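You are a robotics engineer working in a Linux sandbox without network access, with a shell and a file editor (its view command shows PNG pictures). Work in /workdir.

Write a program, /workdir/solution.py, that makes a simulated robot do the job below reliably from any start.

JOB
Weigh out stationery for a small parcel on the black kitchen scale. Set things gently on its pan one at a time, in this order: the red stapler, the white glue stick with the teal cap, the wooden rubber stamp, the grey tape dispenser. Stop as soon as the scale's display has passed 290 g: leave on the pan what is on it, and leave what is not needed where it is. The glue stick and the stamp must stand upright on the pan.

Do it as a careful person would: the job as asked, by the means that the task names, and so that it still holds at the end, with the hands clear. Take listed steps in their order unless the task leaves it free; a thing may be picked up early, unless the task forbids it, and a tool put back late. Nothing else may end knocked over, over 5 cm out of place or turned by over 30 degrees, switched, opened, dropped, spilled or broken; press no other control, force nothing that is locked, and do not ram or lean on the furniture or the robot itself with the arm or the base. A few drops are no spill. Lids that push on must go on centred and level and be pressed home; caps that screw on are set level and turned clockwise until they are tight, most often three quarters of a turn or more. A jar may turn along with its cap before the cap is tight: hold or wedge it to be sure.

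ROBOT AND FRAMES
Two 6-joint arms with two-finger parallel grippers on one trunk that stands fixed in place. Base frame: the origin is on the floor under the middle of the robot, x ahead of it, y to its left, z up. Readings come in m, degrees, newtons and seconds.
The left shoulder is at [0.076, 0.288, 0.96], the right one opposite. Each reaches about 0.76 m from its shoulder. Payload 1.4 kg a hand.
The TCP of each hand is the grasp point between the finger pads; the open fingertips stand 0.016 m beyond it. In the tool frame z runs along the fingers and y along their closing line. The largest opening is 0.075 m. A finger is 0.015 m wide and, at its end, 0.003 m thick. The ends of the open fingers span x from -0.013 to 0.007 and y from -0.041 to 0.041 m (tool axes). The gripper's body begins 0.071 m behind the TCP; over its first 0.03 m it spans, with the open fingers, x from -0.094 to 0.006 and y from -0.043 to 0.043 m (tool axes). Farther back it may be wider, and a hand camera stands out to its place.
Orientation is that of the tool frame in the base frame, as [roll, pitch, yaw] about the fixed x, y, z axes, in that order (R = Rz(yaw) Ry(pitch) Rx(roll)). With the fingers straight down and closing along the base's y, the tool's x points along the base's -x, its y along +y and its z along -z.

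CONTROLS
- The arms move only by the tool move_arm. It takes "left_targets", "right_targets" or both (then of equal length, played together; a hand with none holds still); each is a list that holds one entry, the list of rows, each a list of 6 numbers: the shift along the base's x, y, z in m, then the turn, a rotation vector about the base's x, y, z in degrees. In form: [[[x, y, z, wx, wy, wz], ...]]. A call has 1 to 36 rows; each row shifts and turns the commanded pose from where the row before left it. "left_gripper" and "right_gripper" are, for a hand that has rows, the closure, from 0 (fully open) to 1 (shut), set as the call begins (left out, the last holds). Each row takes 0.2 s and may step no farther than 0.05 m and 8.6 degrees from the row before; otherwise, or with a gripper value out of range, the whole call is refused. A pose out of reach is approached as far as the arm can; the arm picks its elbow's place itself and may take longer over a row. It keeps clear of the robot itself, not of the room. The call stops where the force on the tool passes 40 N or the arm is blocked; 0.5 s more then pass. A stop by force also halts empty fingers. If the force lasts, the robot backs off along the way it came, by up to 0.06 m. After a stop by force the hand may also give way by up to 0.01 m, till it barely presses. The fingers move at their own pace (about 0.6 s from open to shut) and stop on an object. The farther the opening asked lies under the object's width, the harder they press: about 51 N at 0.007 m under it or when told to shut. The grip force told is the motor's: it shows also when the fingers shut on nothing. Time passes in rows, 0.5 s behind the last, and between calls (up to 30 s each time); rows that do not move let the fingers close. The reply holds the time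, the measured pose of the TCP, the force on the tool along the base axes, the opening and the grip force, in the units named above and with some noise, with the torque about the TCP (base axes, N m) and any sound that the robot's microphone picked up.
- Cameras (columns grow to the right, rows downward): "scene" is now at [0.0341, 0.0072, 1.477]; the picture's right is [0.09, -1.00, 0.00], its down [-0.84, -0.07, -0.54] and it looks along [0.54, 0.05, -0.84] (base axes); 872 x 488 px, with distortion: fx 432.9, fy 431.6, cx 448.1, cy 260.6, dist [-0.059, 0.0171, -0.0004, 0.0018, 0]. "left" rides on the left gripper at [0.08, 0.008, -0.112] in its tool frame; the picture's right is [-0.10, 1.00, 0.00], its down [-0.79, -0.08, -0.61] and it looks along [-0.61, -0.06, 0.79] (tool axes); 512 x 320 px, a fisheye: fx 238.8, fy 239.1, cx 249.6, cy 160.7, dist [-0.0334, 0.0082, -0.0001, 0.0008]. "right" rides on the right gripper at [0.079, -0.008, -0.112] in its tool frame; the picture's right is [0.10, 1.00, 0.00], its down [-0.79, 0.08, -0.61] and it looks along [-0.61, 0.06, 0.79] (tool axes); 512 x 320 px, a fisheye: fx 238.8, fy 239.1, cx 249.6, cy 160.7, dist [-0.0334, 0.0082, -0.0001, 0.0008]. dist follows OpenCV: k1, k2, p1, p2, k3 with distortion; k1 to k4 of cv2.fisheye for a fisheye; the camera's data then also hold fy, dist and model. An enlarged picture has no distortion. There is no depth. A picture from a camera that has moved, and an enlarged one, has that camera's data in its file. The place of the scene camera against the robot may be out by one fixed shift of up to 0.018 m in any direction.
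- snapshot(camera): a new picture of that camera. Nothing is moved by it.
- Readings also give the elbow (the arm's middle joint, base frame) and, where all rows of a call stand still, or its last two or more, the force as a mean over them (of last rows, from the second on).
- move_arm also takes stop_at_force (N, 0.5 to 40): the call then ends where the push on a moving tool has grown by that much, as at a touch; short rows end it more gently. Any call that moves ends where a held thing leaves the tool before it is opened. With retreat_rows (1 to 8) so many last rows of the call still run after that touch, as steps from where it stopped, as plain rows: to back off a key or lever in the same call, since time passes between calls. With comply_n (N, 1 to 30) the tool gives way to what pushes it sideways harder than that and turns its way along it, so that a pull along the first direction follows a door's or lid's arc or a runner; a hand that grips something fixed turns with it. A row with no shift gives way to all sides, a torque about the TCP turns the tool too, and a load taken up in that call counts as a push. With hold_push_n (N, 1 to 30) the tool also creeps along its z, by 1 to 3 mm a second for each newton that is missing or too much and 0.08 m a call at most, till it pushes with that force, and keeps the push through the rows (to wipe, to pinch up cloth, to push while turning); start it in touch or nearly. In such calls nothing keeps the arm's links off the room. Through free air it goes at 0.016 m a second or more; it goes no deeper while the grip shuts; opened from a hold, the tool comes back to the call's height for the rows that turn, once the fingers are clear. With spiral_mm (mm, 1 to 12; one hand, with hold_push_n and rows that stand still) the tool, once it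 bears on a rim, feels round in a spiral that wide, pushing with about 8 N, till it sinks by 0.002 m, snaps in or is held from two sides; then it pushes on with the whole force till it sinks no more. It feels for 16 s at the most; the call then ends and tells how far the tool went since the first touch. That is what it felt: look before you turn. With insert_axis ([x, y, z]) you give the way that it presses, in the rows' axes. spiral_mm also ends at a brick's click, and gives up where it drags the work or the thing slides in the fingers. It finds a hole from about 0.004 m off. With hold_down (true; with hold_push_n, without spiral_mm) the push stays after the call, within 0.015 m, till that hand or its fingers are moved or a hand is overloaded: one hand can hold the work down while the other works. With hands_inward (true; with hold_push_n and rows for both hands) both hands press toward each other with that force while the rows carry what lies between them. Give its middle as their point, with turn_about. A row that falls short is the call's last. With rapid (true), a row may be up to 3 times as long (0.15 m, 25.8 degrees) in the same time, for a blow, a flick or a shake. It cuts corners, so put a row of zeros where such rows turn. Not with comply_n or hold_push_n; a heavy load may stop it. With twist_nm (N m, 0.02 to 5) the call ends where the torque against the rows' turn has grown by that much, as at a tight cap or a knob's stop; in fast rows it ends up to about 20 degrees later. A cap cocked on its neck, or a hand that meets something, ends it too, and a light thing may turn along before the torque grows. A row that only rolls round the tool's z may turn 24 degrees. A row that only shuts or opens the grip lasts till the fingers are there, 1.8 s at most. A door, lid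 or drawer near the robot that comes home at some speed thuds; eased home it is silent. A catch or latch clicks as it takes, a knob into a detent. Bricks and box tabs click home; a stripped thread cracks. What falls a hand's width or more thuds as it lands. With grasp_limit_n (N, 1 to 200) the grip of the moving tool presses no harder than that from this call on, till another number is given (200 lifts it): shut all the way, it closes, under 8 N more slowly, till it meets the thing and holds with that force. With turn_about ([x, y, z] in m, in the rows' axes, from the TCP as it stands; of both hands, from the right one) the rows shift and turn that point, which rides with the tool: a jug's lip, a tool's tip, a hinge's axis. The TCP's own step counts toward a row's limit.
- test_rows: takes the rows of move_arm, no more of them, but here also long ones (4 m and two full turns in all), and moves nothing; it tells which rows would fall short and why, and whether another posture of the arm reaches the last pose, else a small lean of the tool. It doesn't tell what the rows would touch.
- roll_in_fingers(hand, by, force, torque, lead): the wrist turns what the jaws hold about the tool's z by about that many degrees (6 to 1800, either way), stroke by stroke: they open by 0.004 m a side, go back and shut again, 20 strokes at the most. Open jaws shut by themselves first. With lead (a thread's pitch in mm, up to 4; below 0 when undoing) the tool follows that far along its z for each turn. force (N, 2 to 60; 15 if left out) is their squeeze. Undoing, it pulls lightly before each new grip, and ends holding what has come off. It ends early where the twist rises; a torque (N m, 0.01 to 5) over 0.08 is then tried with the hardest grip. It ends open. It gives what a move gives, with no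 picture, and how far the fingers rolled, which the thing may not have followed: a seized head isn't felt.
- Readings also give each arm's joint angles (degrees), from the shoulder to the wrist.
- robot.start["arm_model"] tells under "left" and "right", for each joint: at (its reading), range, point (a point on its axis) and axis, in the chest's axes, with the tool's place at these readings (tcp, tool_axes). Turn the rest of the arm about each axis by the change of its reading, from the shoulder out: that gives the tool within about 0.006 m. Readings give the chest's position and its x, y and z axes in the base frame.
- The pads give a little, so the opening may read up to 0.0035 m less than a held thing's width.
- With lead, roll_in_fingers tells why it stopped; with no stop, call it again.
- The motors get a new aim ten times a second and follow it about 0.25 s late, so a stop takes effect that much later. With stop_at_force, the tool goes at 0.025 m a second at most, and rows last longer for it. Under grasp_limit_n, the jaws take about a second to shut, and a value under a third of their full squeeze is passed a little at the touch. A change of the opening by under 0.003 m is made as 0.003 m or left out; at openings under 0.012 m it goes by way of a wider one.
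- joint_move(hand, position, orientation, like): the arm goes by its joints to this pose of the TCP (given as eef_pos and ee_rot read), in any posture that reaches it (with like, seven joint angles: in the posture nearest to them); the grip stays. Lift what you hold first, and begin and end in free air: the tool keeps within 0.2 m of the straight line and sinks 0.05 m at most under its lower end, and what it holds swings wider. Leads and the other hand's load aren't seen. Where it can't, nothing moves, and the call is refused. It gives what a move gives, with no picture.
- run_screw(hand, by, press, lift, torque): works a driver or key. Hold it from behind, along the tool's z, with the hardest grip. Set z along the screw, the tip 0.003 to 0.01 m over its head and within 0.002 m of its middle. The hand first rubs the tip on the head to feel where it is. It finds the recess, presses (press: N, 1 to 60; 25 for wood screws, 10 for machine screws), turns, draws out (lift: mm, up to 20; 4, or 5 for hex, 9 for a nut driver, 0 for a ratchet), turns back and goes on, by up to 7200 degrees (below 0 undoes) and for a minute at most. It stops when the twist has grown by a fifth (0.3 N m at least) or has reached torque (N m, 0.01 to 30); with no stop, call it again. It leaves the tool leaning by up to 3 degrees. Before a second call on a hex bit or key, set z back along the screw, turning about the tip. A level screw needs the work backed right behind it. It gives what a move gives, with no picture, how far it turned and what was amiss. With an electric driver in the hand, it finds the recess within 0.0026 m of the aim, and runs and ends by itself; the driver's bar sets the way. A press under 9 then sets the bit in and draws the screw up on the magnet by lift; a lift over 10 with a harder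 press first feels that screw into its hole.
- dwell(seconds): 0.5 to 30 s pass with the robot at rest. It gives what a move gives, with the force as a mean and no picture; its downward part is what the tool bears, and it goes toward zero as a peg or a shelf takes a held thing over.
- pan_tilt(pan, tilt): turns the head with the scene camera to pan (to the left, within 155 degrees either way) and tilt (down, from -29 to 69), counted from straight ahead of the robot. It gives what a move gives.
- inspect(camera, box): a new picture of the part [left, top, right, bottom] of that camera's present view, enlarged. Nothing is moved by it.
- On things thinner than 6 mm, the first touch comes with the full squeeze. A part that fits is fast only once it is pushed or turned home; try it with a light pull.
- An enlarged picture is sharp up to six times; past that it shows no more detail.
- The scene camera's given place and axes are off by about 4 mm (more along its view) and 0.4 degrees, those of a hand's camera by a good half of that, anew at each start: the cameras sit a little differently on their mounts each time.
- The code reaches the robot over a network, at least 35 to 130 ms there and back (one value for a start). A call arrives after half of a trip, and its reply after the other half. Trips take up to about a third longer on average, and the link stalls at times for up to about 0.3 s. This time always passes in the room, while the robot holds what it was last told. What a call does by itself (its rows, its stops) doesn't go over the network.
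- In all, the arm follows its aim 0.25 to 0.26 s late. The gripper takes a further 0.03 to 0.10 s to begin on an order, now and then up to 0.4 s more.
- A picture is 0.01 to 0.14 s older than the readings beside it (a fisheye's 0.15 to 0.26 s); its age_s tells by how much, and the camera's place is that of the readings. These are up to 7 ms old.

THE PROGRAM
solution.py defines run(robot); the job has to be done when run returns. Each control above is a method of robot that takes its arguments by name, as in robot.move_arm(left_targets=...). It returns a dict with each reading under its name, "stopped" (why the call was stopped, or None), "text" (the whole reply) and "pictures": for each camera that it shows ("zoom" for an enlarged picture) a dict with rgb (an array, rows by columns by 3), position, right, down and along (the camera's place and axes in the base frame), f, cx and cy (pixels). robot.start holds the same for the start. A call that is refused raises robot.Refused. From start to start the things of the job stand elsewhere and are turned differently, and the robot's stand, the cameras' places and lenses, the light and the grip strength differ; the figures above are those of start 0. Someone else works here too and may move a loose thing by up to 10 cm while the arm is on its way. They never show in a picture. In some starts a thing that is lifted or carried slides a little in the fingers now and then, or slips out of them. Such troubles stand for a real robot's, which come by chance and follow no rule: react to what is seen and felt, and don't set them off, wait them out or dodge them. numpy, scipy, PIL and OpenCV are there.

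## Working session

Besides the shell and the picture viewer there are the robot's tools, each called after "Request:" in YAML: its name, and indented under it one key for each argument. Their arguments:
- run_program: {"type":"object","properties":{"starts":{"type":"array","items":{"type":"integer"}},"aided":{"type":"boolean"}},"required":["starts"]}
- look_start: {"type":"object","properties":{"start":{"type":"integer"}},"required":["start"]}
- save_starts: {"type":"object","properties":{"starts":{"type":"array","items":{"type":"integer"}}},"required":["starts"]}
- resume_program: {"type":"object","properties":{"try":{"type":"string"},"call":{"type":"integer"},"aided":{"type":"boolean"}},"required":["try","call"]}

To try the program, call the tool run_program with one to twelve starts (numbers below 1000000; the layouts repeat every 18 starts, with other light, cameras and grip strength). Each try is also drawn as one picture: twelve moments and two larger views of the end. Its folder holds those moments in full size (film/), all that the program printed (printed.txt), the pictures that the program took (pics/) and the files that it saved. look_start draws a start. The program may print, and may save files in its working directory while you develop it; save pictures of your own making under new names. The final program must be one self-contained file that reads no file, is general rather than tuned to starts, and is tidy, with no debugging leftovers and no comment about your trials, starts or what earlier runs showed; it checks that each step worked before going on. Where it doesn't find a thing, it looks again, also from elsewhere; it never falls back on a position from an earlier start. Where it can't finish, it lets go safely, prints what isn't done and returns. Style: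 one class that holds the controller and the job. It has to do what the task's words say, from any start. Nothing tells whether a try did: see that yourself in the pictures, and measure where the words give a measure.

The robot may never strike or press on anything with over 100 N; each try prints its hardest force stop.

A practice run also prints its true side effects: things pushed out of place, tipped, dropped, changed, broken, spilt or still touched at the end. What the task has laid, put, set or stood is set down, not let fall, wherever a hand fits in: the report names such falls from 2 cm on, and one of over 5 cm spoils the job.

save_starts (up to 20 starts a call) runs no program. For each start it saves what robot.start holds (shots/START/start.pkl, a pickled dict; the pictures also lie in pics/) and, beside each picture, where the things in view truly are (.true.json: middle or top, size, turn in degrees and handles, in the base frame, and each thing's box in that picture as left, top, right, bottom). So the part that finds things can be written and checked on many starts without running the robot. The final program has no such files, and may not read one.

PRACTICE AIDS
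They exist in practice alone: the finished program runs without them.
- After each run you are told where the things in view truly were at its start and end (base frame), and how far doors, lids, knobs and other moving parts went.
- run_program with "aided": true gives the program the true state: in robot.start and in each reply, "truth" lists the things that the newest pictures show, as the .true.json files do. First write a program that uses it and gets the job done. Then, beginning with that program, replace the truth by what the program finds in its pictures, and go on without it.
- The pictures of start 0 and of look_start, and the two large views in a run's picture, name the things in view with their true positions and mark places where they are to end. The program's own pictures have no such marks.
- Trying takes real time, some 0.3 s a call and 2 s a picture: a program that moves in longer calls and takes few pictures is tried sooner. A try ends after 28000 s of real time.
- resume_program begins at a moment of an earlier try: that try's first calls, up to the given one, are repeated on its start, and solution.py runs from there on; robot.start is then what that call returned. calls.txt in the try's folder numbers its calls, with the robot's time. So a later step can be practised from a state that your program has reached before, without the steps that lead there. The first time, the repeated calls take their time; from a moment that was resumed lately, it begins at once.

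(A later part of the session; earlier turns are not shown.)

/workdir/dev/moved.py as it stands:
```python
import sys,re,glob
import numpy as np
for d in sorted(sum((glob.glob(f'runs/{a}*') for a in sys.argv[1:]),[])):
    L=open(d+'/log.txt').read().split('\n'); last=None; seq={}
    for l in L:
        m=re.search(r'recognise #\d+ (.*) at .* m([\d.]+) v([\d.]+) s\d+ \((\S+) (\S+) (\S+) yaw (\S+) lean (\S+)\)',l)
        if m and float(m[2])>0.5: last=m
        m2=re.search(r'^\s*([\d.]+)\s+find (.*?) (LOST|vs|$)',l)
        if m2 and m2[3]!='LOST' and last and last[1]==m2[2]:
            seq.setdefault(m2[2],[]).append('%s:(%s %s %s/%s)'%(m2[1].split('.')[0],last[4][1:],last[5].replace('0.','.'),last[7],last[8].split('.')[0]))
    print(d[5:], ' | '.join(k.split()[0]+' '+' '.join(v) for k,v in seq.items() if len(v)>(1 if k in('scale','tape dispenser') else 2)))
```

Request:
run_program:
  starts: [20004,31415,47112,58321,69990,123457,234568,345679,456791,567892,678913,789124]

```text
start 20004: the program ran to its end; ended at 216 s after 194 calls; force stops 0; side effects: none; picture: runs/012_start20004/film.png
truly, at the start (base frame, m): stapler middle [0.459, -0.253, 0.756], turned 82.0 degrees; kitchen scale pan top [0.584, -0.05, 0.758], turned -90.0 degrees; glue stick middle [0.432, 0.136, 0.788], turned 135.0 degrees; rubber stamp middle [0.359, 0.168, 0.779], turned -16.0 degrees; tape dispenser middle [0.544, -0.42, 0.776], turned -173.0 degrees; brown paper bag middle [0.38, -0.725, 0.885]; stapler arm middle [0.459, -0.252, 0.781], turned to -0.0 degrees (shut 0.0, open 9.0); kitchen scale tare button middle [0.48, -0.105, 0.759], slid to -0.0 (shut 0.0, open 0.002); kitchen scale middle [0.566, -0.05, 0.749], turned -90.0 degrees
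truly, at the end (base frame, m): stapler middle [0.579, -0.089, 0.774], turned 10.0 degrees; kitchen scale pan top [0.584, -0.05, 0.758], turned -90.0 degrees; glue stick middle [0.606, -0.011, 0.806], turned 146.0 degrees; rubber stamp middle [0.544, -0.021, 0.797], turned 59.0 degrees; tape dispenser middle [0.544, -0.42, 0.776], turned -173.0 degrees; brown paper bag middle [0.38, -0.725, 0.885]
truly, parts that move: stapler arm turns from 0 (shut) to 9 (open) degrees: -0 at the start, -0 to 0.1 on the way, -0 at the end; kitchen scale tare button slides from 0 (shut) to 2 (open) mm: -0 at the start, -0 to -0 on the way, -0 at the end; button of the front black pen slides from 0 (shut) to 6 (open) mm: -0 at the start, -0 to -0 on the way, -0 at the end; button of the side black pen slides from 0 (shut) to 6 (open) mm: -0 at the start, -0 to -0 on the way, -0 at the end
The display reads 0 g.
Starting over: the stapler is not in the fingers
The display reads 230 g.
The display reads 270 g.
The display reads 315 g.

start 31415: the program ran to its end; ended at 238 s after 231 calls; force stops 0; side effects: none; picture: runs/012_start31415/film.png
truly, at the start (base frame, m): stapler middle [0.507, -0.261, 0.756], turned -110.0 degrees; kitchen scale pan top [0.601, -0.05, 0.758], turned -90.0 degrees; glue stick middle [0.371, 0.041, 0.788], turned -1.0 degrees; rubber stamp middle [0.36, 0.174, 0.779], turned -133.0 degrees; tape dispenser middle [0.503, -0.465, 0.776], turned 174.0 degrees; brown paper bag middle [0.38, -0.725, 0.885]; kitchen scale tare button middle [0.497, -0.105, 0.759], slid to -0.0 (shut 0.0, open 0.002); kitchen scale middle [0.583, -0.05, 0.749], turned -90.0 degrees; stapler arm middle [0.506, -0.262, 0.781], turned to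 -0.0 degrees (shut 0.0, open 9.0)
truly, at the end (base frame, m): stapler middle [0.604, -0.09, 0.774], turned -170.0 degrees; kitchen scale pan top [0.601, -0.05, 0.758], turned -90.0 degrees; glue stick middle [0.63, -0.01, 0.806], turned -2.0 degrees; rubber stamp middle [0.571, -0.01, 0.797], turned -90.0 degrees; tape dispenser middle [0.503, -0.465, 0.776], turned 174.0 degrees; brown paper bag middle [0.38, -0.725, 0.885]
truly, parts that move: kitchen scale tare button slides from 0 (shut) to 2 (open) mm: -0 at the start, -0 to -0 on the way, -0 at the end; stapler arm turns from 0 (shut) to 9 (open) degrees: -0 at the start, -0 to 0.1 on the way, -0 at the end; button of the front black pen slides from 0 (shut) to 6 (open) mm: -0 at the start, -0 to -0 on the way, -0 at the end; button of the side black pen slides from 0 (shut) to 6 (open) mm: -0 at the start, -0 to -0 on the way, -0 at the end
The display reads 0 g.
The display reads 230 g.
The display reads 270 g.
The display reads 315 g.

start 47112: the program ran to its end; ended at 184 s after 163 calls; force stops 0; side effects: none; picture: runs/012_start47112/film.png
truly, at the start (base frame, m): stapler middle [0.459, -0.253, 0.756], turned 82.0 degrees; kitchen scale pan top [0.584, -0.05, 0.758], turned -90.0 degrees; glue stick middle [0.432, 0.136, 0.788], turned 135.0 degrees; rubber stamp middle [0.359, 0.168, 0.779], turned -16.0 degrees; tape dispenser middle [0.544, -0.42, 0.776], turned -173.0 degrees; brown paper bag middle [0.38, -0.725, 0.885]; stapler arm middle [0.459, -0.252, 0.781], turned to -0.0 degrees (shut 0.0, open 9.0); kitchen scale tare button middle [0.48, -0.105, 0.759], slid to -0.0 (shut 0.0, open 0.002); kitchen scale middle [0.566, -0.05, 0.749], turned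 -90.0 degrees
truly, at the end (base frame, m): stapler middle [0.582, -0.101, 0.774], turned 0.0 degrees; kitchen scale pan top [0.584, -0.05, 0.758], turned -90.0 degrees; glue stick middle [0.61, -0.007, 0.806], turned 144.0 degrees; rubber stamp middle [0.543, -0.018, 0.797], turned 61.0 degrees; tape dispenser middle [0.544, -0.42, 0.776], turned -173.0 degrees; brown paper bag middle [0.38, -0.725, 0.885]
truly, parts that move: stapler arm turns from 0 (shut) to 9 (open) degrees: -0 at the start, -0 to 0.1 on the way, -0 at the end; kitchen scale tare button slides from 0 (shut) to 2 (open) mm: -0 at the start, -0 to -0 on the way, -0 at the end; button of the front black pen slides from 0 (shut) to 6 (open) mm: -0 at the start, -0 to -0 on the way, -0 at the end; button of the side black pen slides from 0 (shut) to 6 (open) mm: -0 at the start, -0 to -0 on the way, -0 at the end
The display reads 0 g.
The display reads 230 g.
The display reads 270 g.
The display reads 315 g.

start 58321: the program ran to its end; ended at 174 s after 181 calls; force stops 0; side effects: none; picture: runs/012_start58321/film.png
truly, at the start (base frame, m): stapler middle [0.494, -0.314, 0.756], turned 156.0 degrees; kitchen scale pan top [0.578, -0.142, 0.758], turned -90.0 degrees; glue stick middle [0.414, -0.073, 0.788], turned 101.0 degrees; rubber stamp middle [0.376, 0.014, 0.779], turned -141.0 degrees; tape dispenser middle [0.427, -0.428, 0.776], turned 165.0 degrees; stapler arm middle [0.493, -0.314, 0.781], turned to -0.0 degrees (shut 0.0, open 9.0); kitchen scale tare button middle [0.474, -0.197, 0.759], slid to -0.0 (shut 0.0, open 0.002); kitchen scale middle [0.56, -0.142, 0.749], turned -90.0 degrees
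truly, at the end (base frame, m): stapler middle [0.582, -0.181, 0.774], turned -180.0 degrees; kitchen scale pan top [0.578, -0.142, 0.758], turned -90.0 degrees; glue stick middle [0.609, -0.112, 0.806], turned 131.0 degrees; rubber stamp middle [0.55, -0.103, 0.797], turned -150.0 degrees; tape dispenser middle [0.427, -0.428, 0.776], turned 165.0 degrees; brown paper bag middle [0.43, -0.725, 0.885]; kitchen scale tare button middle [0.474, -0.197, 0.759], slid to -0.0 (shut 0.0, open 0.002)
truly, parts that move: stapler arm turns from 0 (shut) to 9 (open) degrees: -0 at the start, -0 to 0.1 on the way, -0 at the end; kitchen scale tare button slides from 0 (shut) to 2 (open) mm: -0 at the start, -0 to -0 on the way, -0 at the end; button of the front black pen slides from 0 (shut) to 6 (open) mm: -0 at the start, -0 to -0 on the way, -0 at the end; button of the side black pen slides from 0 (shut) to 6 (open) mm: -0 at the start, -0 to -0 on the way, -0 at the end
The display reads 0 g.
The display reads 230 g.
The display reads 270 g.
The display reads 315 g.

start 69990: the program ran to its end; ended at 183 s after 171 calls; force stops 0; side effects: none; picture: runs/012_start69990/film.png
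truly, at the start (base frame, m): stapler middle [0.459, -0.253, 0.756], turned 82.0 degrees; kitchen scale pan top [0.584, -0.05, 0.758], turned -90.0 degrees; glue stick middle [0.432, 0.136, 0.788], turned 135.0 degrees; rubber stamp middle [0.359, 0.168, 0.779], turned -16.0 degrees; tape dispenser middle [0.544, -0.42, 0.776], turned -173.0 degrees; brown paper bag middle [0.38, -0.725, 0.885]; kitchen scale tare button middle [0.48, -0.105, 0.759], slid to -0.0 (shut 0.0, open 0.002); kitchen scale middle [0.566, -0.05, 0.749], turned -90.0 degrees; stapler arm middle [0.459, -0.252, 0.781], turned to -0.0 degrees (shut 0.0, open 9.0)
truly, at the end (base frame, m): stapler middle [0.58, -0.089, 0.774], turned 10.0 degrees; kitchen scale pan top [0.584, -0.05, 0.758], turned -90.0 degrees; glue stick middle [0.604, -0.008, 0.806], turned 145.0 degrees; rubber stamp middle [0.544, -0.021, 0.797], turned 70.0 degrees; tape dispenser middle [0.544, -0.42, 0.776], turned -173.0 degrees; brown paper bag middle [0.38, -0.725, 0.885]
truly, parts that move: kitchen scale tare button slides from 0 (shut) to 2 (open) mm: -0 at the start, -0 to -0 on the way, -0 at the end; stapler arm turns from 0 (shut) to 9 (open) degrees: -0 at the start, -0 to -0 on the way, -0 at the end; button of the front black pen slides from 0 (shut) to 6 (open) mm: -0 at the start, -0 to -0 on the way, -0 at the end; button of the side black pen slides from 0 (shut) to 6 (open) mm: -0 at the start, -0 to -0 on the way, -0 at the end
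The display reads 0 g.
The display reads 230 g.
The display reads 270 g.
The display reads 315 g.

start 123457: the program ran to its end; ended at 192 s after 194 calls; force stops 0; side effects: none; picture: runs/012_start123457/film.png
truly, at the start (base frame, m): stapler middle [0.517, -0.226, 0.756], turned -12.0 degrees; kitchen scale pan top [0.548, -0.05, 0.758], turned -90.0 degrees; glue stick middle [0.426, 0.076, 0.788], turned 72.0 degrees; rubber stamp middle [0.412, 0.227, 0.779], turned -52.0 degrees; tape dispenser middle [0.516, -0.417, 0.776], turned 58.0 degrees; brown paper bag middle [0.43, -0.725, 0.885]; kitchen scale middle [0.53, -0.05, 0.749], turned -90.0 degrees; kitchen scale tare button middle [0.444, -0.105, 0.759], slid to -0.0 (shut 0.0, open 0.002); stapler arm middle [0.518, -0.226, 0.781], turned to -0.0 degrees (shut 0.0, open 9.0)
truly, at the end (base frame, m): stapler middle [0.544, -0.089, 0.774], turned 0.0 degrees; kitchen scale pan top [0.548, -0.05, 0.758], turned -90.0 degrees; glue stick middle [0.586, -0.021, 0.806], turned 71.0 degrees; rubber stamp middle [0.52, -0.01, 0.797], turned 0.0 degrees; tape dispenser middle [0.516, -0.417, 0.776], turned 58.0 degrees; brown paper bag middle [0.43, -0.725, 0.885]; kitchen scale tare button middle [0.444, -0.105, 0.759], slid to -0.0 (shut 0.0, open 0.002)
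truly, parts that move: kitchen scale tare button slides from 0 (shut) to 2 (open) mm: -0 at the start, -0 to -0 on the way, -0 at the end; stapler arm turns from 0 (shut) to 9 (open) degrees: -0 at the start, -0 to 0.1 on the way, -0 at the end; button of the front black pen slides from 0 (shut) to 6 (open) mm: -0 at the start, -0 to -0 on the way, -0 at the end; button of the rear black pen slides from 0 (shut) to 6 (open) mm: -0 at the start, -0 to -0 on the way, -0 at the end
The display reads 0 g.
Starting over: the stapler is not in the fingers
The display reads 230 g.
The display reads 270 g.
The display reads 315 g.

start 234568: the program ran to its end; ended at 188 s after 181 calls; force stops 0; side effects: none; picture: runs/012_start234568/film.png
truly, at the start (base frame, m): stapler middle [0.44, -0.281, 0.756], turned 82.0 degrees; kitchen scale pan top [0.519, -0.05, 0.758], turned -90.0 degrees; glue stick middle [0.304, 0.059, 0.788], turned 124.0 degrees; rubber stamp middle [0.271, 0.272, 0.779], turned 72.0 degrees; tape dispenser middle [0.449, -0.479, 0.776], turned 135.0 degrees; stapler arm middle [0.44, -0.28, 0.781], turned to -0.0 degrees (shut 0.0, open 9.0); kitchen scale tare button middle [0.415, -0.105, 0.759], slid to -0.0 (shut 0.0, open 0.002); kitchen scale middle [0.501, -0.05, 0.749], turned -90.0 degrees; green highlighter cap middle [0.711, -0.345, 0.847], turned -163.0 degrees; note sheet middle [0.678, 0.337, 0.74], its own corners [[0.63, 0.413, 0.74], [0.59, 0.322, 0.74], [0.727, 0.26, 0.74], [0.767, 0.352, 0.74]], 100% lying open; black pen middle [0.719, -0.354, 0.803], turned 170.0 degrees; teal marker cap middle [0.747, -0.328, 0.857], turned -164.0 degrees
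truly, at the end (base frame, m): stapler middle [0.515, -0.089, 0.774], turned 0.0 degrees; kitchen scale pan top [0.519, -0.05, 0.758], turned -90.0 degrees; glue stick middle [0.56, -0.019, 0.806], turned 112.0 degrees; rubber stamp middle [0.489, -0.01, 0.797], turned 90.0 degrees; tape dispenser middle [0.449, -0.479, 0.776], turned 135.0 degrees; brown paper bag middle [0.33, -0.725, 0.885]; kitchen scale tare button middle [0.415, -0.105, 0.759], slid to -0.0 (shut 0.0, open 0.002)
truly, parts that move: stapler arm turns from 0 (shut) to 9 (open) degrees: -0 at the start, -0 to 0.2 on the way, -0 at the end; kitchen scale tare button slides from 0 (shut) to 2 (open) mm: -0 at the start, -0 to -0 on the way, -0 at the end; button of the front black pen slides from 0 (shut) to 6 (open) mm: -0 at the start, -0 to -0 on the way, -0 at the end; button of the side black pen slides from 0 (shut) to 6 (open) mm: -0 at the start, -0 to -0 on the way, -0 at the end; button of the rear black pen slides from 0 (shut) to 6 (open) mm: -0 at the start, -0 to -0 on the way, -0 at the end
The display reads 0 g.
The display reads 230 g.
The display reads 270 g.
The display reads 315 g.

start 345679: the program ran to its end; ended at 180 s after 165 calls; force stops 0; side effects: none; picture: runs/012_start345679/film.png
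truly, at the start (base frame, m): stapler middle [0.38, -0.329, 0.756], turned 0.0 degrees; kitchen scale pan top [0.478, -0.159, 0.758], turned -90.0 degrees; glue stick middle [0.311, -0.058, 0.788], turned -161.0 degrees; rubber stamp middle [0.382, 0.172, 0.779], turned 112.0 degrees; tape dispenser middle [0.433, -0.463, 0.776], turned 41.0 degrees; stapler arm middle [0.381, -0.329, 0.781], turned to -0.0 degrees (shut 0.0, open 9.0); kitchen scale tare button middle [0.374, -0.214, 0.759], slid to -0.0 (shut 0.0, open 0.002); kitchen scale middle [0.46, -0.159, 0.749], turned -90.0 degrees; green highlighter cap middle [0.711, -0.395, 0.847], turned -163.0 degrees; black pen middle [0.719, -0.404, 0.803], turned 170.0 degrees; teal marker cap middle [0.747, -0.378, 0.857], turned -164.0 degrees; black pen middle [0.727, -0.416, 0.8], turned 151.0 degrees; speckled pen cup middle [0.736, -0.409, 0.79], turned -90.0 degrees; blue pen middle [0.737, -0.423, 0.801], turned 152.0 degrees
truly, at the end (base frame, m): stapler middle [0.474, -0.199, 0.774], turned 0.0 degrees; kitchen scale pan top [0.478, -0.159, 0.758], turned -90.0 degrees; glue stick middle [0.521, -0.129, 0.806], turned -163.0 degrees; rubber stamp middle [0.458, -0.118, 0.797], turned 170.0 degrees; tape dispenser middle [0.433, -0.463, 0.776], turned 41.0 degrees; kitchen scale tare button middle [0.374, -0.214, 0.759], slid to -0.0 (shut 0.0, open 0.002); stapler arm middle [0.475, -0.199, 0.799], turned to -0.0 degrees (shut 0.0, open 9.0); brown paper bag middle [0.33, -0.775, 0.885]; kitchen scale middle [0.46, -0.159, 0.749], turned -90.0 degrees
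truly, parts that move: stapler arm turns from 0 (shut) to 9 (open) degrees: -0 at the start, -0 to -0 on the way, -0 at the end; kitchen scale tare button slides from 0 (shut) to 2 (open) mm: -0 at the start, -0 to -0 on the way, -0 at the end; button of the front black pen slides from 0 (shut) to 6 (open) mm: -0 at the start, -0 to -0 on the way, -0 at the end; button of the side black pen slides from 0 (shut) to 6 (open) mm: -0 at the start, -0 to -0 on the way, -0 at the end; button of the rear black pen slides from 0 (shut) to 6 (open) mm: -0 at the start, -0 to -0 on the way, -0 at the end
The display reads 0 g.
The display reads 230 g.
The display reads 270 g.
The display reads 315 g.

start 456791: the program ran to its end; ended at 271 s after 278 calls; force stops 0; side effects: none; picture: runs/012_start456791/film.png
truly, at the start (base frame, m): stapler middle [0.507, -0.261, 0.756], turned -110.0 degrees; kitchen scale pan top [0.601, -0.05, 0.758], turned -90.0 degrees; glue stick middle [0.371, 0.041, 0.788], turned -1.0 degrees; rubber stamp middle [0.36, 0.174, 0.779], turned -133.0 degrees; tape dispenser middle [0.503, -0.465, 0.776], turned 174.0 degrees; brown paper bag middle [0.38, -0.725, 0.885]; stapler arm middle [0.506, -0.262, 0.781], turned to -0.0 degrees (shut 0.0, open 9.0); kitchen scale tare button middle [0.497, -0.105, 0.759], slid to -0.0 (shut 0.0, open 0.002); kitchen scale middle [0.583, -0.05, 0.749], turned -90.0 degrees
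truly, at the end (base frame, m): stapler middle [0.604, -0.091, 0.774], turned -170.0 degrees; kitchen scale pan top [0.601, -0.05, 0.758], turned -90.0 degrees; glue stick middle [0.63, -0.012, 0.806], turned -1.0 degrees; rubber stamp middle [0.572, -0.011, 0.797], turned -90.0 degrees; tape dispenser middle [0.503, -0.465, 0.776], turned 174.0 degrees; brown paper bag middle [0.38, -0.725, 0.885]
truly, parts that move: stapler arm turns from 0 (shut) to 9 (open) degrees: -0 at the start, -0 to 9 on the way, -0 at the end; kitchen scale tare button slides from 0 (shut) to 2 (open) mm: -0 at the start, -0 to -0 on the way, -0 at the end; button of the front black pen slides from 0 (shut) to 6 (open) mm: -0 at the start, -0 to -0 on the way, -0 at the end; button of the side black pen slides from 0 (shut) to 6 (open) mm: -0 at the start, -0 to -0 on the way, -0 at the end
The display reads 0 g.
The display reads 230 g.
The display reads 270 g.
The display reads 315 g.

start 567892: the program ran to its end; ended at 188 s after 174 calls; force stops 0; side effects: none; picture: runs/012_start567892/film.png
truly, at the start (base frame, m): stapler middle [0.44, -0.281, 0.756], turned 82.0 degrees; kitchen scale pan top [0.519, -0.05, 0.758], turned -90.0 degrees; glue stick middle [0.304, 0.059, 0.788], turned 124.0 degrees; rubber stamp middle [0.271, 0.272, 0.779], turned 72.0 degrees; tape dispenser middle [0.449, -0.479, 0.776], turned 135.0 degrees; kitchen scale tare button middle [0.415, -0.105, 0.759], slid to -0.0 (shut 0.0, open 0.002); stapler arm middle [0.44, -0.28, 0.781], turned to -0.0 degrees (shut 0.0, open 9.0); kitchen scale middle [0.501, -0.05, 0.749], turned -90.0 degrees
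truly, at the end (base frame, m): stapler middle [0.515, -0.089, 0.774], turned 0.0 degrees; kitchen scale pan top [0.519, -0.05, 0.758], turned -90.0 degrees; glue stick middle [0.556, -0.017, 0.806], turned -180.0 degrees; rubber stamp middle [0.489, -0.011, 0.797], turned -20.0 degrees; tape dispenser middle [0.449, -0.479, 0.776], turned 135.0 degrees; brown paper bag middle [0.33, -0.725, 0.885]; kitchen scale tare button middle [0.415, -0.105, 0.759], slid to -0.0 (shut 0.0, open 0.002)
truly, parts that move: kitchen scale tare button slides from 0 (shut) to 2 (open) mm: -0 at the start, -0 to -0 on the way, -0 at the end; stapler arm turns from 0 (shut) to 9 (open) degrees: -0 at the start, -0 to 0.2 on the way, -0 at the end; button of the front black pen slides from 0 (shut) to 6 (open) mm: -0 at the start, -0 to -0 on the way, -0 at the end; button of the rear black pen slides from 0 (shut) to 6 (open) mm: -0 at the start, -0 to -0 on the way, -0 at the end; button of the side black pen slides from 0 (shut) to 6 (open) mm: -0 at the start, -0 to -0 on the way, -0 at the end
The display reads 0 g.
The display reads 230 g.
The display reads 270 g.
The display reads 315 g.

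start 678913: the program ran to its end; ended at 169 s after 166 calls; force stops 0; side effects: none; picture: runs/012_start678913/film.png
truly, at the start (base frame, m): stapler middle [0.38, -0.329, 0.756], turned 0.0 degrees; kitchen scale pan top [0.478, -0.159, 0.758], turned -90.0 degrees; glue stick middle [0.311, -0.058, 0.788], turned -161.0 degrees; rubber stamp middle [0.382, 0.172, 0.779], turned 112.0 degrees; tape dispenser middle [0.433, -0.463, 0.776], turned 41.0 degrees; stapler arm middle [0.381, -0.329, 0.781], turned to -0.0 degrees (shut 0.0, open 9.0); kitchen scale tare button middle [0.374, -0.214, 0.759], slid to -0.0 (shut 0.0, open 0.002); kitchen scale middle [0.46, -0.159, 0.749], turned -90.0 degrees; green highlighter cap middle [0.711, -0.395, 0.847], turned -163.0 degrees
truly, at the end (base frame, m): stapler middle [0.475, -0.199, 0.774], turned 0.0 degrees; kitchen scale pan top [0.478, -0.159, 0.758], turned -90.0 degrees; glue stick middle [0.515, -0.133, 0.806], turned -158.0 degrees; rubber stamp middle [0.45, -0.121, 0.797], turned 170.0 degrees; tape dispenser middle [0.433, -0.463, 0.776], turned 41.0 degrees; kitchen scale tare button middle [0.374, -0.214, 0.759], slid to -0.0 (shut 0.0, open 0.002); stapler arm middle [0.476, -0.199, 0.799], turned to -0.0 degrees (shut 0.0, open 9.0); brown paper bag middle [0.33, -0.775, 0.885]; kitchen scale middle [0.46, -0.159, 0.749], turned -90.0 degrees
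truly, parts that move: stapler arm turns from 0 (shut) to 9 (open) degrees: -0 at the start, -0 to -0 on the way, -0 at the end; kitchen scale tare button slides from 0 (shut) to 2 (open) mm: -0 at the start, -0 to -0 on the way, -0 at the end; button of the front black pen slides from 0 (shut) to 6 (open) mm: -0 at the start, -0 to -0 on the way, -0 at the end; button of the side black pen slides from 0 (shut) to 6 (open) mm: -0 at the start, -0 to -0 on the way, -0 at the end; button of the rear black pen slides from 0 (shut) to 6 (open) mm: -0 at the start, -0 to -0 on the way, -0 at the end
The display reads 0 g.
The display reads 230 g.
The display reads 270 g.
The display reads 315 g.

start 789124: the program ran to its end; ended at 176 s after 175 calls; force stops 0; side effects: none; picture: runs/012_start789124/film.png
truly, at the start (base frame, m): stapler middle [0.437, -0.328, 0.756], turned 160.0 degrees; kitchen scale pan top [0.528, -0.187, 0.758], turned -90.0 degrees; glue stick middle [0.333, -0.01, 0.788], turned -121.0 degrees; rubber stamp middle [0.344, 0.075, 0.779], turned 42.0 degrees; tape dispenser middle [0.484, -0.466, 0.776], turned -165.0 degrees; brown paper bag middle [0.38, -0.775, 0.885]; stapler arm middle [0.436, -0.328, 0.781], turned to -0.0 degrees (shut 0.0, open 9.0); kitchen scale tare button middle [0.424, -0.242, 0.759], slid to -0.0 (shut 0.0, open 0.002); kitchen scale middle [0.51, -0.187, 0.749], turned -90.0 degrees
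truly, at the end (base frame, m): stapler middle [0.534, -0.224, 0.774], turned 179.0 degrees; kitchen scale pan top [0.528, -0.187, 0.758], turned -90.0 degrees; glue stick middle [0.569, -0.157, 0.806], turned -127.0 degrees; rubber stamp middle [0.5, -0.148, 0.797], turned 0.0 degrees; tape dispenser middle [0.484, -0.466, 0.776], turned -165.0 degrees; kitchen scale tare button middle [0.424, -0.242, 0.759], slid to -0.0 (shut 0.0, open 0.002); stapler arm middle [0.533, -0.224, 0.799], turned to -0.0 degrees (shut 0.0, open 9.0); kitchen scale middle [0.51, -0.187, 0.749], turned -90.0 degrees; brown paper bag middle [0.38, -0.775, 0.885]
truly, parts that move: stapler arm turns from 0 (shut) to 9 (open) degrees: -0 at the start, -0 to -0 on the way, -0 at the end; kitchen scale tare button slides from 0 (shut) to 2 (open) mm: -0 at the start, -0 to -0 on the way, -0 at the end; button of the front black pen slides from 0 (shut) to 6 (open) mm: -0 at the start, -0 to -0 on the way, -0 at the end; button of the side black pen slides from 0 (shut) to 6 (open) mm: -0 at the start, -0 to -0 on the way, -0 at the end
The display reads 0 g.
The display reads 230 g.
The display reads 270 g.
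The display reads 315 g.
```

```bash
cd /workdir && python3 dev/moved.py 012 | cut -c1-330; grep -v "fit #" runs/012_start456791/log.txt | grep -v recognise | awk '$1>48 && $1<175' | grep -v "MAKE_SURE" | cut -c1-170
```

```text
012_start123457 stapler 4:(.523 -.224 -12/0) 76:(.525 -.183 -11/0) 109:(.551 -.088 0/0)
012_start20004 stapler 4:(.451 -.254 83/0) 79:(.457 -.249 76/0) 119:(.576 -.094 10/0) | tape 4:(.536 -.427 -173/0) 119:(.536 -.427 -173/0)
012_start234568 
012_start31415 stapler 4:(.518 -.260 -110/0) 101:(.328 -.048 -150/0) 143:(.613 -.085 -170/0) | tape 4:(.516 -.462 174/0) 101:(.516 -.462 174/0) 143:(.516 -.462 174/0)
012_start345679 
012_start456791 stapler 4:(.499 -.263 -110/0) 102:(.321 -.102 -120/0) 141:(.325 -.049 -150/0) 180:(.594 -.091 -170/0)
012_start47112 tape 4:(.535 -.415 -174/0) 96:(.534 -.415 -174/0)
012_start567892 tape 5:(.445 -.485 -45/1) 73:(.434 -.471 135/0)
012_start58321 
012_start678913 
012_start69990 glue 4:(.444 .146 11/0) 126:(.615 .002 68/0) 178:(.616 .002 10/0) | tape 4:(.551 -.409 -173/0) 88:(.551 -.409 -174/0)
012_start789124 stapler 5:(.437 -.334 160/0) 85:(.534 -.231 180/0) 110:(.534 -.231 180/0) | tape 5:(.487 -.476 -165/0) 85:(.487 -.476 -165/0)
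  50.0    move right 1 [ 435.  -32. 1004.] miss [1.8 -2.3 -0.1 | 0.6 -0.2 0.0] w 75.0 f 0 F [-1.2, -0.6, -0.7]
  53.5    move right 1 [ 200. -387.  999.] miss [0.5 2.7 -1.4 | -0.4 0.3 0.1] w 75.0 f 0 F [0.7, 1.5, 1.8]
  53.5 SURVEY
  53.5    sight right 1 error [-4.8 0.1 5.7 | -2.7 -1.3 0.2] change [-4.8 0.1 5.7 | -2.7 -1.3 0.2]
  53.5    sight right 2 error [-5.8 3.3 3.6 | -3.0 -0.4 0.8] change [-0.7 1.7 2.5 | 0.0 -0.4 0.0]
  53.5    sight right 3 error [1.2 3.5 11.3 | -3.3 -1.0 0.6] change [4.1 3.2 0.5 | -1.1 1.1 -0.1]
  53.5    sight right 4 error [2.2 1.0 5.6 | -2.3 -0.2 -0.0] change [4.3 -0.9 0.9 | 0.9 0.7 0.6]
  53.5    sight right 5 error [-3.9 2.5 6.3 | -2.9 -0.8 1.2] change [-0.3 1.5 -0.3 | -0.3 -0.3 0.1]
  53.5    sight right 6 error [-3.3 0.5 8.2 | -2.8 -1.2 0.7] change [-0.2 1.0 0.3 | 0.1 -0.4 -0.2]
  53.5 MOUNTS [array([ 1.9, -0.1,  0.3]), array([-1.9,  3.1,  2.2])] [array([ 0.2, -0.5, -0.6, -1.5,  0.4,  5. ]), array([ 0.4, -0.2, -1. ,  1.8, -2.5, -1.5])]
  53.5 TAKE stapler
  53.5 PLAN stapler right (0.499 -0.263 0.746 yaw -110 lean 0.3) heading 70 tilt 30 0.1s
  57.5    move right 1 [ 498. -267.  920.] miss [-0.7 -3.3 -1.9 | -0.0 0.1 -0.2] w 75.0 f 0 F [-6.0, 0.5, -1.5]
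  57.5 CLOSE_IN right stapler
  58.9    move right 0 [ 498. -266.  920.] miss [-0.7 -3.2 -1.9 | -0.0 0.1 -0.2] w 75.0 f 0 F [-4.5, 0.6, -0.2]
  58.9   spot (0.500 -0.263 0.745 yaw -110 lean 0.4) 
  60.8    move right 1 [ 500. -263.  839.] miss [-0.0 -0.6 1.5 | 0.1 -0.1 0.3] w 75.0 f 0 F [0.6, -0.3, 1.7]
  60.8   spot (0.502 -0.263 0.745 yaw -110 lean 0.3) 
  62.4    move right 1 [ 502. -263.  787.] miss [0.5 0.3 -0.1 | -0.1 0.1 -0.2] w 75.0 f 0 F [-1.8, -0.5, 2.6]
  62.4   spot (0.503 -0.264 0.744 yaw -110 lean 0.6) 
  65.5    move right 0 [ 503. -262.  786.] miss [1.0 1.2 -1.0 | 0.2 0.0 -0.3] w 35.2 f 43 F [-1.6, 1.0, 1.4]
  65.5 DELIVER
  66.6    move right 1 [ 494. -262.  790.] miss [-8.9 -0.1 -11.7 | 0.1 2.5 0.0] w 35.2 f 43 F [0.6, -0.3, -5.3]
  67.8    move right 1 [ 504. -262.  801.] miss [0.9 -0.3 -0.8 | -0.2 -0.0 0.1] w 35.2 f 43 F [2.5, -0.7, -4.3]
  67.8    sight right 6 error [-2.2 2.4 4.6 | -2.8 -0.2 1.2] change [0.0 0.0 0.0 | 0.0 0.0 0.0]
  67.8   carry (0.504 -0.264 0.760 yaw -110 lean 0.6)  -> scale (-0.253 -0.051 0.000 yaw -120 lean 0.0) 23 top 35
  71.3    move right 10 [ 429. -196.  826.] miss [-1.6 -0.7 3.7 | -0.4 0.0 0.3] w 35.2 f 43 F [3.6, -0.7, -2.7]
  71.3    sight right 7 error [-2.6 4.5 3.3 | -2.8 -0.4 1.1] change [-2.4 2.4 -0.9 | -0.0 0.1 0.2]
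  71.3   carry (0.426 -0.196 0.784 yaw -113 lean 0.2)  -> scale (-0.253 -0.051 0.000 yaw -120 lean 0.0) 14 top 35
  75.5    move right 14 [ 325. -101.  803.] miss [-0.4 -2.7 -0.0 | -0.9 -0.0 -0.0] w 35.2 f 43 F [3.0, 1.4, -2.3]
  75.5    sight right 7 error [2.3 3.1 3.9 | -2.4 -1.2 0.6] change [0.0 0.0 0.0 | 0.0 0.0 0.0]
  75.5   carry (0.325 -0.103 0.762 yaw -120 lean 0.7)  -> scale (-0.253 -0.051 0.000 yaw -120 lean 0.0) 3 top 16
  75.5 LOWER right
  75.5    display scene 0
  77.7    move right 1 [326. -99. 792.] miss [-0.2 -0.7 0.7 | -0.2 -0.2 -0.2] w 35.2 f 43 F [1.5, -0.6, 0.0]
  77.7    display scene 0
  78.6    move right 1 [327. -98. 790.] miss [0.9 0.6 0.0 | 0.2 -0.2 -0.1] w 35.2 f 43 F [-1.0, -0.1, -0.3]
  78.6    display scene 0
  79.6    move right 1 [326. -98. 789.] miss [0.6 0.5 0.3 | 0.1 -0.1 0.0] w 35.2 f 44 F [-2.5, -0.7, -1.5]
  79.6    display scene 0
  80.5    move right 1 [325. -99. 786.] miss [-1.0 -0.4 -0.6 | 0.0 0.2 0.2] w 35.2 f 43 F [1.7, 1.9, -1.1]
  80.5    display scene 0
  81.5    move right 1 [324. -98. 785.] miss [-1.9 0.6 1.4 | 0.0 0.2 0.2] w 35.2 f 43 F [-1.0, -2.8, 2.3]
  81.5    display scene 0
  82.4    move right 1 [325. -99. 783.] miss [-0.9 -0.9 -0.1 | -0.0 0.2 0.1] w 35.2 f 43 F [-2.1, -0.6, 3.1]
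  82.4    display scene 0
  83.4    move right 1 [324. -98. 783.] miss [-1.5 -0.1 1.8 | -0.1 0.3 0.1] w 35.2 f 43 F [-2.2, -2.9, 6.5]
  83.4    display scene 0
  84.4    move right 1 [326. -99. 781.] miss [-0.0 -0.9 0.1 | -0.0 0.2 -0.1] w 35.2 f 43 F [-3.7, -2.2, 6.0]
  84.4    display scene 0
  85.3    move right 1 [325. -97. 779.] miss [-0.7 0.6 0.1 | -0.1 0.2 0.1] w 35.4 f 43 F [-2.4, -2.7, 7.9]
  85.3    display scene 0
  86.2    move right 1 [326. -98. 779.] miss [0.5 -0.3 1.4 | 0.0 0.2 -0.1] w 35.2 f 43 F [-1.8, -1.4, 7.0]
  86.2    display scene 0
  87.2    move right 1 [326. -97. 777.] miss [0.0 0.7 0.6 | 0.4 -0.4 0.0] w 35.2 f 44 F [-2.3, -2.2, 8.2]
  87.2    display scene 0
  88.1    move right 1 [327. -98. 776.] miss [0.7 0.3 0.8 | 0.3 -0.2 -0.0] w 35.2 f 43 F [-4.7, -2.7, 6.4]
  88.1    display scene 0
  89.1    move right 1 [327. -97. 775.] miss [1.1 0.8 0.7 | 0.3 -0.2 -0.0] w 35.2 f 43 F [-5.0, -2.1, 5.9]
  89.1    display scene 0
  90.1    move right 1 [326. -97. 774.] miss [0.5 1.5 1.3 | 0.1 -0.1 0.1] w 35.2 f 43 F [-4.0, -2.9, 7.7]
  90.1    display scene 0
  91.0    move right 1 [327. -98. 773.] miss [1.3 0.6 0.8 | 0.2 -0.3 -0.0] w 35.2 f 44 F [-2.9, -1.6, 10.7]
  91.0    display scene 0
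  92.0    move right 1 [327. -97. 772.] miss [0.8 1.4 1.6 | 0.2 -0.3 0.1] w 35.2 f 43 F [-2.8, -2.1, 10.1]
  92.0    display scene 0
  92.9    move right 1 [327. -97. 772.] miss [1.2 0.9 1.8 | 0.1 -0.3 0.0] w 35.2 f 43 F [-7.1, -4.2, 11.5]
  92.9    display scene 0
  93.9    move right 1 [327. -97. 772.] miss [1.3 1.0 2.0 | 0.3 -0.2 0.0] w 35.2 f 43 F [-7.3, -4.9, 14.3]
  93.9    display scene 0
  93.9 RELEASE right
  97.0    move right 0 [327. -97. 774.] miss [1.1 1.6 3.7 | 0.6 -0.2 0.1] w 75.0 f 0 F [0.2, 0.6, 0.8]
  99.2    move right 1 [330. -99. 911.] miss [2.8 -2.6 -11.5 | -0.9 -0.7 -0.2] w 75.0 f 0 F [0.9, -1.6, -2.1]
 102.1    move right 1 [ 200. -389. 1001.] miss [0.3 1.3 1.3 | 0.1 -0.1 0.2] w 75.0 f 0 F [1.0, 2.7, -0.1]
 102.1 SURVEY
 102.1   find stapler 
 102.1 TAKE stapler
 102.1 PLAN stapler right (0.321 -0.102 0.745 yaw -120 lean 0.3) heading 60 tilt 35 0.1s
 106.8    move right 1 [ 321. -105.  920.] miss [0.6 -2.9 -1.9 | -0.2 0.1 -0.7] w 75.0 f 0 F [-1.5, -2.0, -1.0]
 106.8 CLOSE_IN right stapler
 108.2    move right 0 [ 321. -105.  920.] miss [0.7 -2.9 -1.8 | -0.2 0.1 -0.7] w 75.0 f 0 F [-2.9, -1.9, -0.9]
 108.2   spot (0.322 -0.099 0.744 yaw -120 lean 0.6) 
 110.2    move right 1 [321. -99. 839.] miss [-1.1 0.4 2.5 | -0.1 0.2 0.5] w 75.0 f 0 F [0.8, -0.5, 2.1]
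 111.2    move right 1 [ 322. -100.  836.] miss [0.1 0.0 0.1 | 0.1 -0.1 0.1] w 75.0 f 0 F [0.5, 1.0, 1.8]
 111.2   spot (0.325 -0.100 0.743 yaw -120 lean 0.7) 
 112.7    move right 1 [323. -99. 785.] miss [-1.5 1.4 -0.1 | 0.1 -0.1 0.2] w 75.0 f 0 F [0.0, 0.0, 2.2]
 113.7    move right 1 [ 324. -100.  785.] miss [-1.1 0.6 -0.8 | 0.0 0.0 0.0] w 75.0 f 0 F [-3.5, -0.7, 1.3]
 113.7   spot (0.325 -0.101 0.743 yaw -120 lean 0.9) 
 116.8    move right 0 [ 325. -100.  784.] miss [0.3 0.0 -1.0 | -0.1 0.1 -0.1] w 35.2 f 43 F [-3.8, -0.9, 0.8]
 116.8 DELIVER
 118.0    move right 1 [ 317. -105.  794.] miss [-7.6 -4.3 -6.1 | -1.0 1.7 -0.0] w 35.2 f 43 F [-0.7, 0.2, -6.4]
 119.0    move right 1 [ 323. -101.  798.] miss [-1.5 -0.4 -2.0 | -0.3 0.4 -0.1] w 35.2 f 43 F [-0.8, -0.9, -4.8]
 119.9    move right 1 [ 324. -101.  799.] miss [-0.5 -0.7 -1.3 | -0.2 0.2 0.1] w 35.2 f 43 F [0.1, 1.2, -5.2]
 119.9    sight right 7 error [2.4 3.3 3.1 | -2.5 -1.2 0.3] change [0.0 0.0 0.0 | 0.0 0.0 0.0]
 119.9   carry (0.324 -0.101 0.758 yaw -120 lean 0.7)  -> scale (0.018 -0.040 0.018 yaw -170 lean 0.0) 25 top 36
 123.6    move right 10 [424. -95. 822.] miss [-1.9 1.2 -0.8 | -0.3 -0.3 0.1] w 35.4 f 44 F [-4.2, -1.6, -2.0]
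 123.6    sight right 8 error [-2.1 2.2 5.6 | -2.7 -1.2 0.3] change [-3.3 -0.9 1.1 | -0.1 -0.4 0.0]
 123.6   carry (0.425 -0.093 0.778 yaw -139 lean 6.5)  -> scale (-0.253 -0.001 0.000 yaw -150 lean 0.0) 12 top 25
 127.6    move right 12 [328. -52. 809.] miss [3.3 -1.7 1.2 | -0.6 -0.3 0.0] w 35.4 f 44 F [2.6, 1.9, -2.9]
 127.6    sight right 9 error [-0.9 -0.7 6.9 | -2.6 -1.8 0.4] change [-1.5 -2.4 0.5 | -0.1 -0.3 -0.3]
 127.6   carry (0.328 -0.055 0.764 yaw -150 lean 1.0)  -> scale (-0.253 -0.001 0.000 yaw -150 lean 0.0) 3 top 16
 127.6 LOWER right
 127.6    display scene None
 130.0    move right 1 [325. -52. 797.] miss [-0.2 -1.8 0.0 | -0.2 -0.2 -0.2] w 35.4 f 44 F [0.7, -0.5, -0.6]
 130.8    move right 1 [325. -50. 794.] miss [-0.2 0.3 -0.2 | 0.0 -0.1 -0.1] w 35.4 f 43 F [-4.7, -5.3, -0.2]
 131.7    move right 1 [326. -49. 793.] miss [1.3 1.0 1.2 | 0.3 -0.1 0.1] w 35.4 f 43 F [0.2, 0.0, -0.1]
 132.4    move right 1 [325. -49. 792.] miss [0.2 0.9 0.5 | 0.0 -0.2 0.0] w 35.4 f 43 F [0.8, -0.8, 0.9]
 133.2    move right 1 [325. -50. 792.] miss [0.8 0.0 1.8 | 0.2 -0.2 -0.0] w 35.4 f 43 F [-0.8, -0.6, 0.6]
 134.0    move right 1 [325. -50. 791.] miss [-0.0 0.4 1.0 | 0.1 -0.0 0.1] w 35.4 f 44 F [-2.1, -4.1, 2.1]
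 134.8    move right 1 [325. -50. 791.] miss [0.1 0.4 2.0 | 0.0 -0.2 0.0] w 35.4 f 44 F [-0.6, -1.8, 4.7]
 134.8 RELEASE right
 136.3    move right 0 [327. -48. 792.] miss [2.1 2.3 2.8 | 0.5 -0.6 0.0] w 75.0 f 0 F [-1.2, -1.0, 3.3]
 138.3    move right 1 [329. -47. 921.] miss [2.6 0.9 -1.2 | 0.5 0.0 -0.1] w 75.0 f 0 F [0.6, -0.9, -3.5]
 141.5    move right 1 [ 199. -389. 1001.] miss [-0.9 1.0 1.1 | -0.1 -0.1 0.2] w 75.0 f 0 F [-0.7, 1.0, -2.8]
 141.5 SURVEY
 141.5   find stapler 
 141.5 TAKE stapler
 141.5 PLAN stapler right (0.325 -0.049 0.745 yaw -150 lean 0.1) heading 30 tilt 35 0.1s
 146.5    move right 1 [324. -51. 919.] miss [-1.2 -1.7 -2.1 | -0.2 0.3 -0.2] w 75.0 f 0 F [-0.1, -1.7, -1.2]
 146.5 CLOSE_IN right stapler
 148.1    move right 0 [324. -51. 919.] miss [-1.2 -1.6 -2.1 | -0.2 0.3 -0.2] w 75.0 f 0 F [-1.6, -2.7, -0.8]
 148.1   spot (0.327 -0.049 0.744 yaw -150 lean 0.2) 
 150.1    move right 1 [328. -47. 838.] miss [1.4 1.6 2.1 | 0.1 -0.4 0.1] w 75.0 f 0 F [-0.9, 1.4, 2.3]
 151.1    move right 1 [327. -47. 836.] miss [0.3 1.5 0.4 | -0.1 -0.1 0.1] w 75.0 f 0 F [-1.1, -0.2, 0.7]
 151.1   spot (0.327 -0.050 0.745 yaw -150 lean 0.3) 
 152.6    move right 1 [326. -51. 786.] miss [-1.5 -0.4 -0.9 | 0.0 0.0 -0.2] w 75.0 f 0 F [-2.0, 2.1, 3.1]
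 152.6   spot (0.326 -0.051 0.744 yaw -150 lean 0.3) 
 155.5    move right 0 [326. -52. 785.] miss [-1.7 -0.9 -1.7 | 0.2 0.4 -0.1] w 35.2 f 41 F [-0.9, 1.5, 2.8]
 155.5 DELIVER
 156.7    move right 1 [318. -58. 795.] miss [-7.6 -5.9 -6.6 | -1.6 1.7 0.2] w 35.2 f 41 F [-0.8, -0.4, -6.0]
 157.7    move right 1 [324. -53. 800.] miss [-1.5 -1.9 -1.1 | -0.4 0.6 -0.1] w 35.2 f 41 F [-1.6, -0.8, -3.9]
 158.6    move right 1 [326. -51. 801.] miss [0.1 0.2 -0.1 | 0.0 0.0 0.0] w 35.2 f 41 F [1.0, 1.1, -3.3]
 158.6    sight right 10 error [-1.1 -0.0 6.2 | -2.7 -1.9 0.0] change [-0.2 0.5 -0.4 | -0.1 -0.1 -0.0]
 158.6   carry (0.329 -0.049 0.759 yaw -151 lean 3.9)  -> scale (0.018 -0.040 0.018 yaw -170 lean 0.0) 25 top 36
 162.1    move right 10 [426. -65. 821.] miss [-0.8 0.1 -1.1 | -0.2 -0.2 0.2] w 35.2 f 40 F [-0.9, -0.4, -1.0]
 162.1    sight right 11 error [-3.8 1.4 6.4 | -2.9 -1.4 0.1] change [-1.0 1.0 -0.2 | -0.0 0.0 -0.0]
 162.1   carry (0.428 -0.063 0.780 yaw -158 lean 3.5)  -> scale (0.018 -0.040 0.018 yaw -170 lean 0.0) 17 top 36
 165.4    move right 10 [519. -76. 822.] miss [-1.3 2.8 -2.0 | 0.4 -0.1 -0.0] w 35.2 f 41 F [-5.1, -1.3, -2.2]
 165.4    sight right 12 error [-5.6 2.9 6.2 | -3.1 -0.9 0.2] change [-1.2 0.6 -0.2 | -0.0 -0.1 0.0]
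 165.4   carry (0.520 -0.074 0.781 yaw -165 lean 2.0)  -> scale (0.018 -0.040 0.018 yaw -170 lean 0.0) 9 top 36
 168.5    move right 9 [597. -89. 822.] miss [2.4 1.2 0.0 | -0.3 0.1 -0.0] w 35.2 f 41 F [-4.0, -1.3, -2.6]
 168.5    sight right 13 error [-6.6 3.8 5.6 | -3.1 -0.6 0.4] change [-2.1 1.2 -1.5 | 0.0 -0.0 0.1]
 168.5   carry (0.596 -0.088 0.780 yaw -170 lean 0.4)  -> scale (0.018 -0.040 0.018 yaw -170 lean 0.0) 3 top 36
 168.5 LOWER right
 168.5    display scene 0
 170.6    move right 1 [593. -90. 810.] miss [-0.9 -0.0 0.6 | 0.0 0.2 -0.0] w 35.2 f 41 F [1.4, 1.1, -0.1]
 170.6    display scene 0
 171.6    move right 1 [593. -91. 807.] miss [-0.6 -1.0 -1.9 | -0.2 0.1 0.0] w 35.2 f 41 F [1.5, 0.4, 0.3]
 171.6    display scene 0
 172.6    move right 1 [593. -91. 805.] miss [-0.8 -0.6 0.6 | 0.0 0.2 0.1] w 35.2 f 40 F [-3.6, -1.1, 0.3]
 172.6    display scene 168
 172.6 RELEASE right
 174.5    move right 0 [597. -89. 808.] miss [3.2 1.4 3.5 | 0.5 -0.7 -0.2] w 75.0 f 0 F [-1.7, -1.0, 0.6]
```

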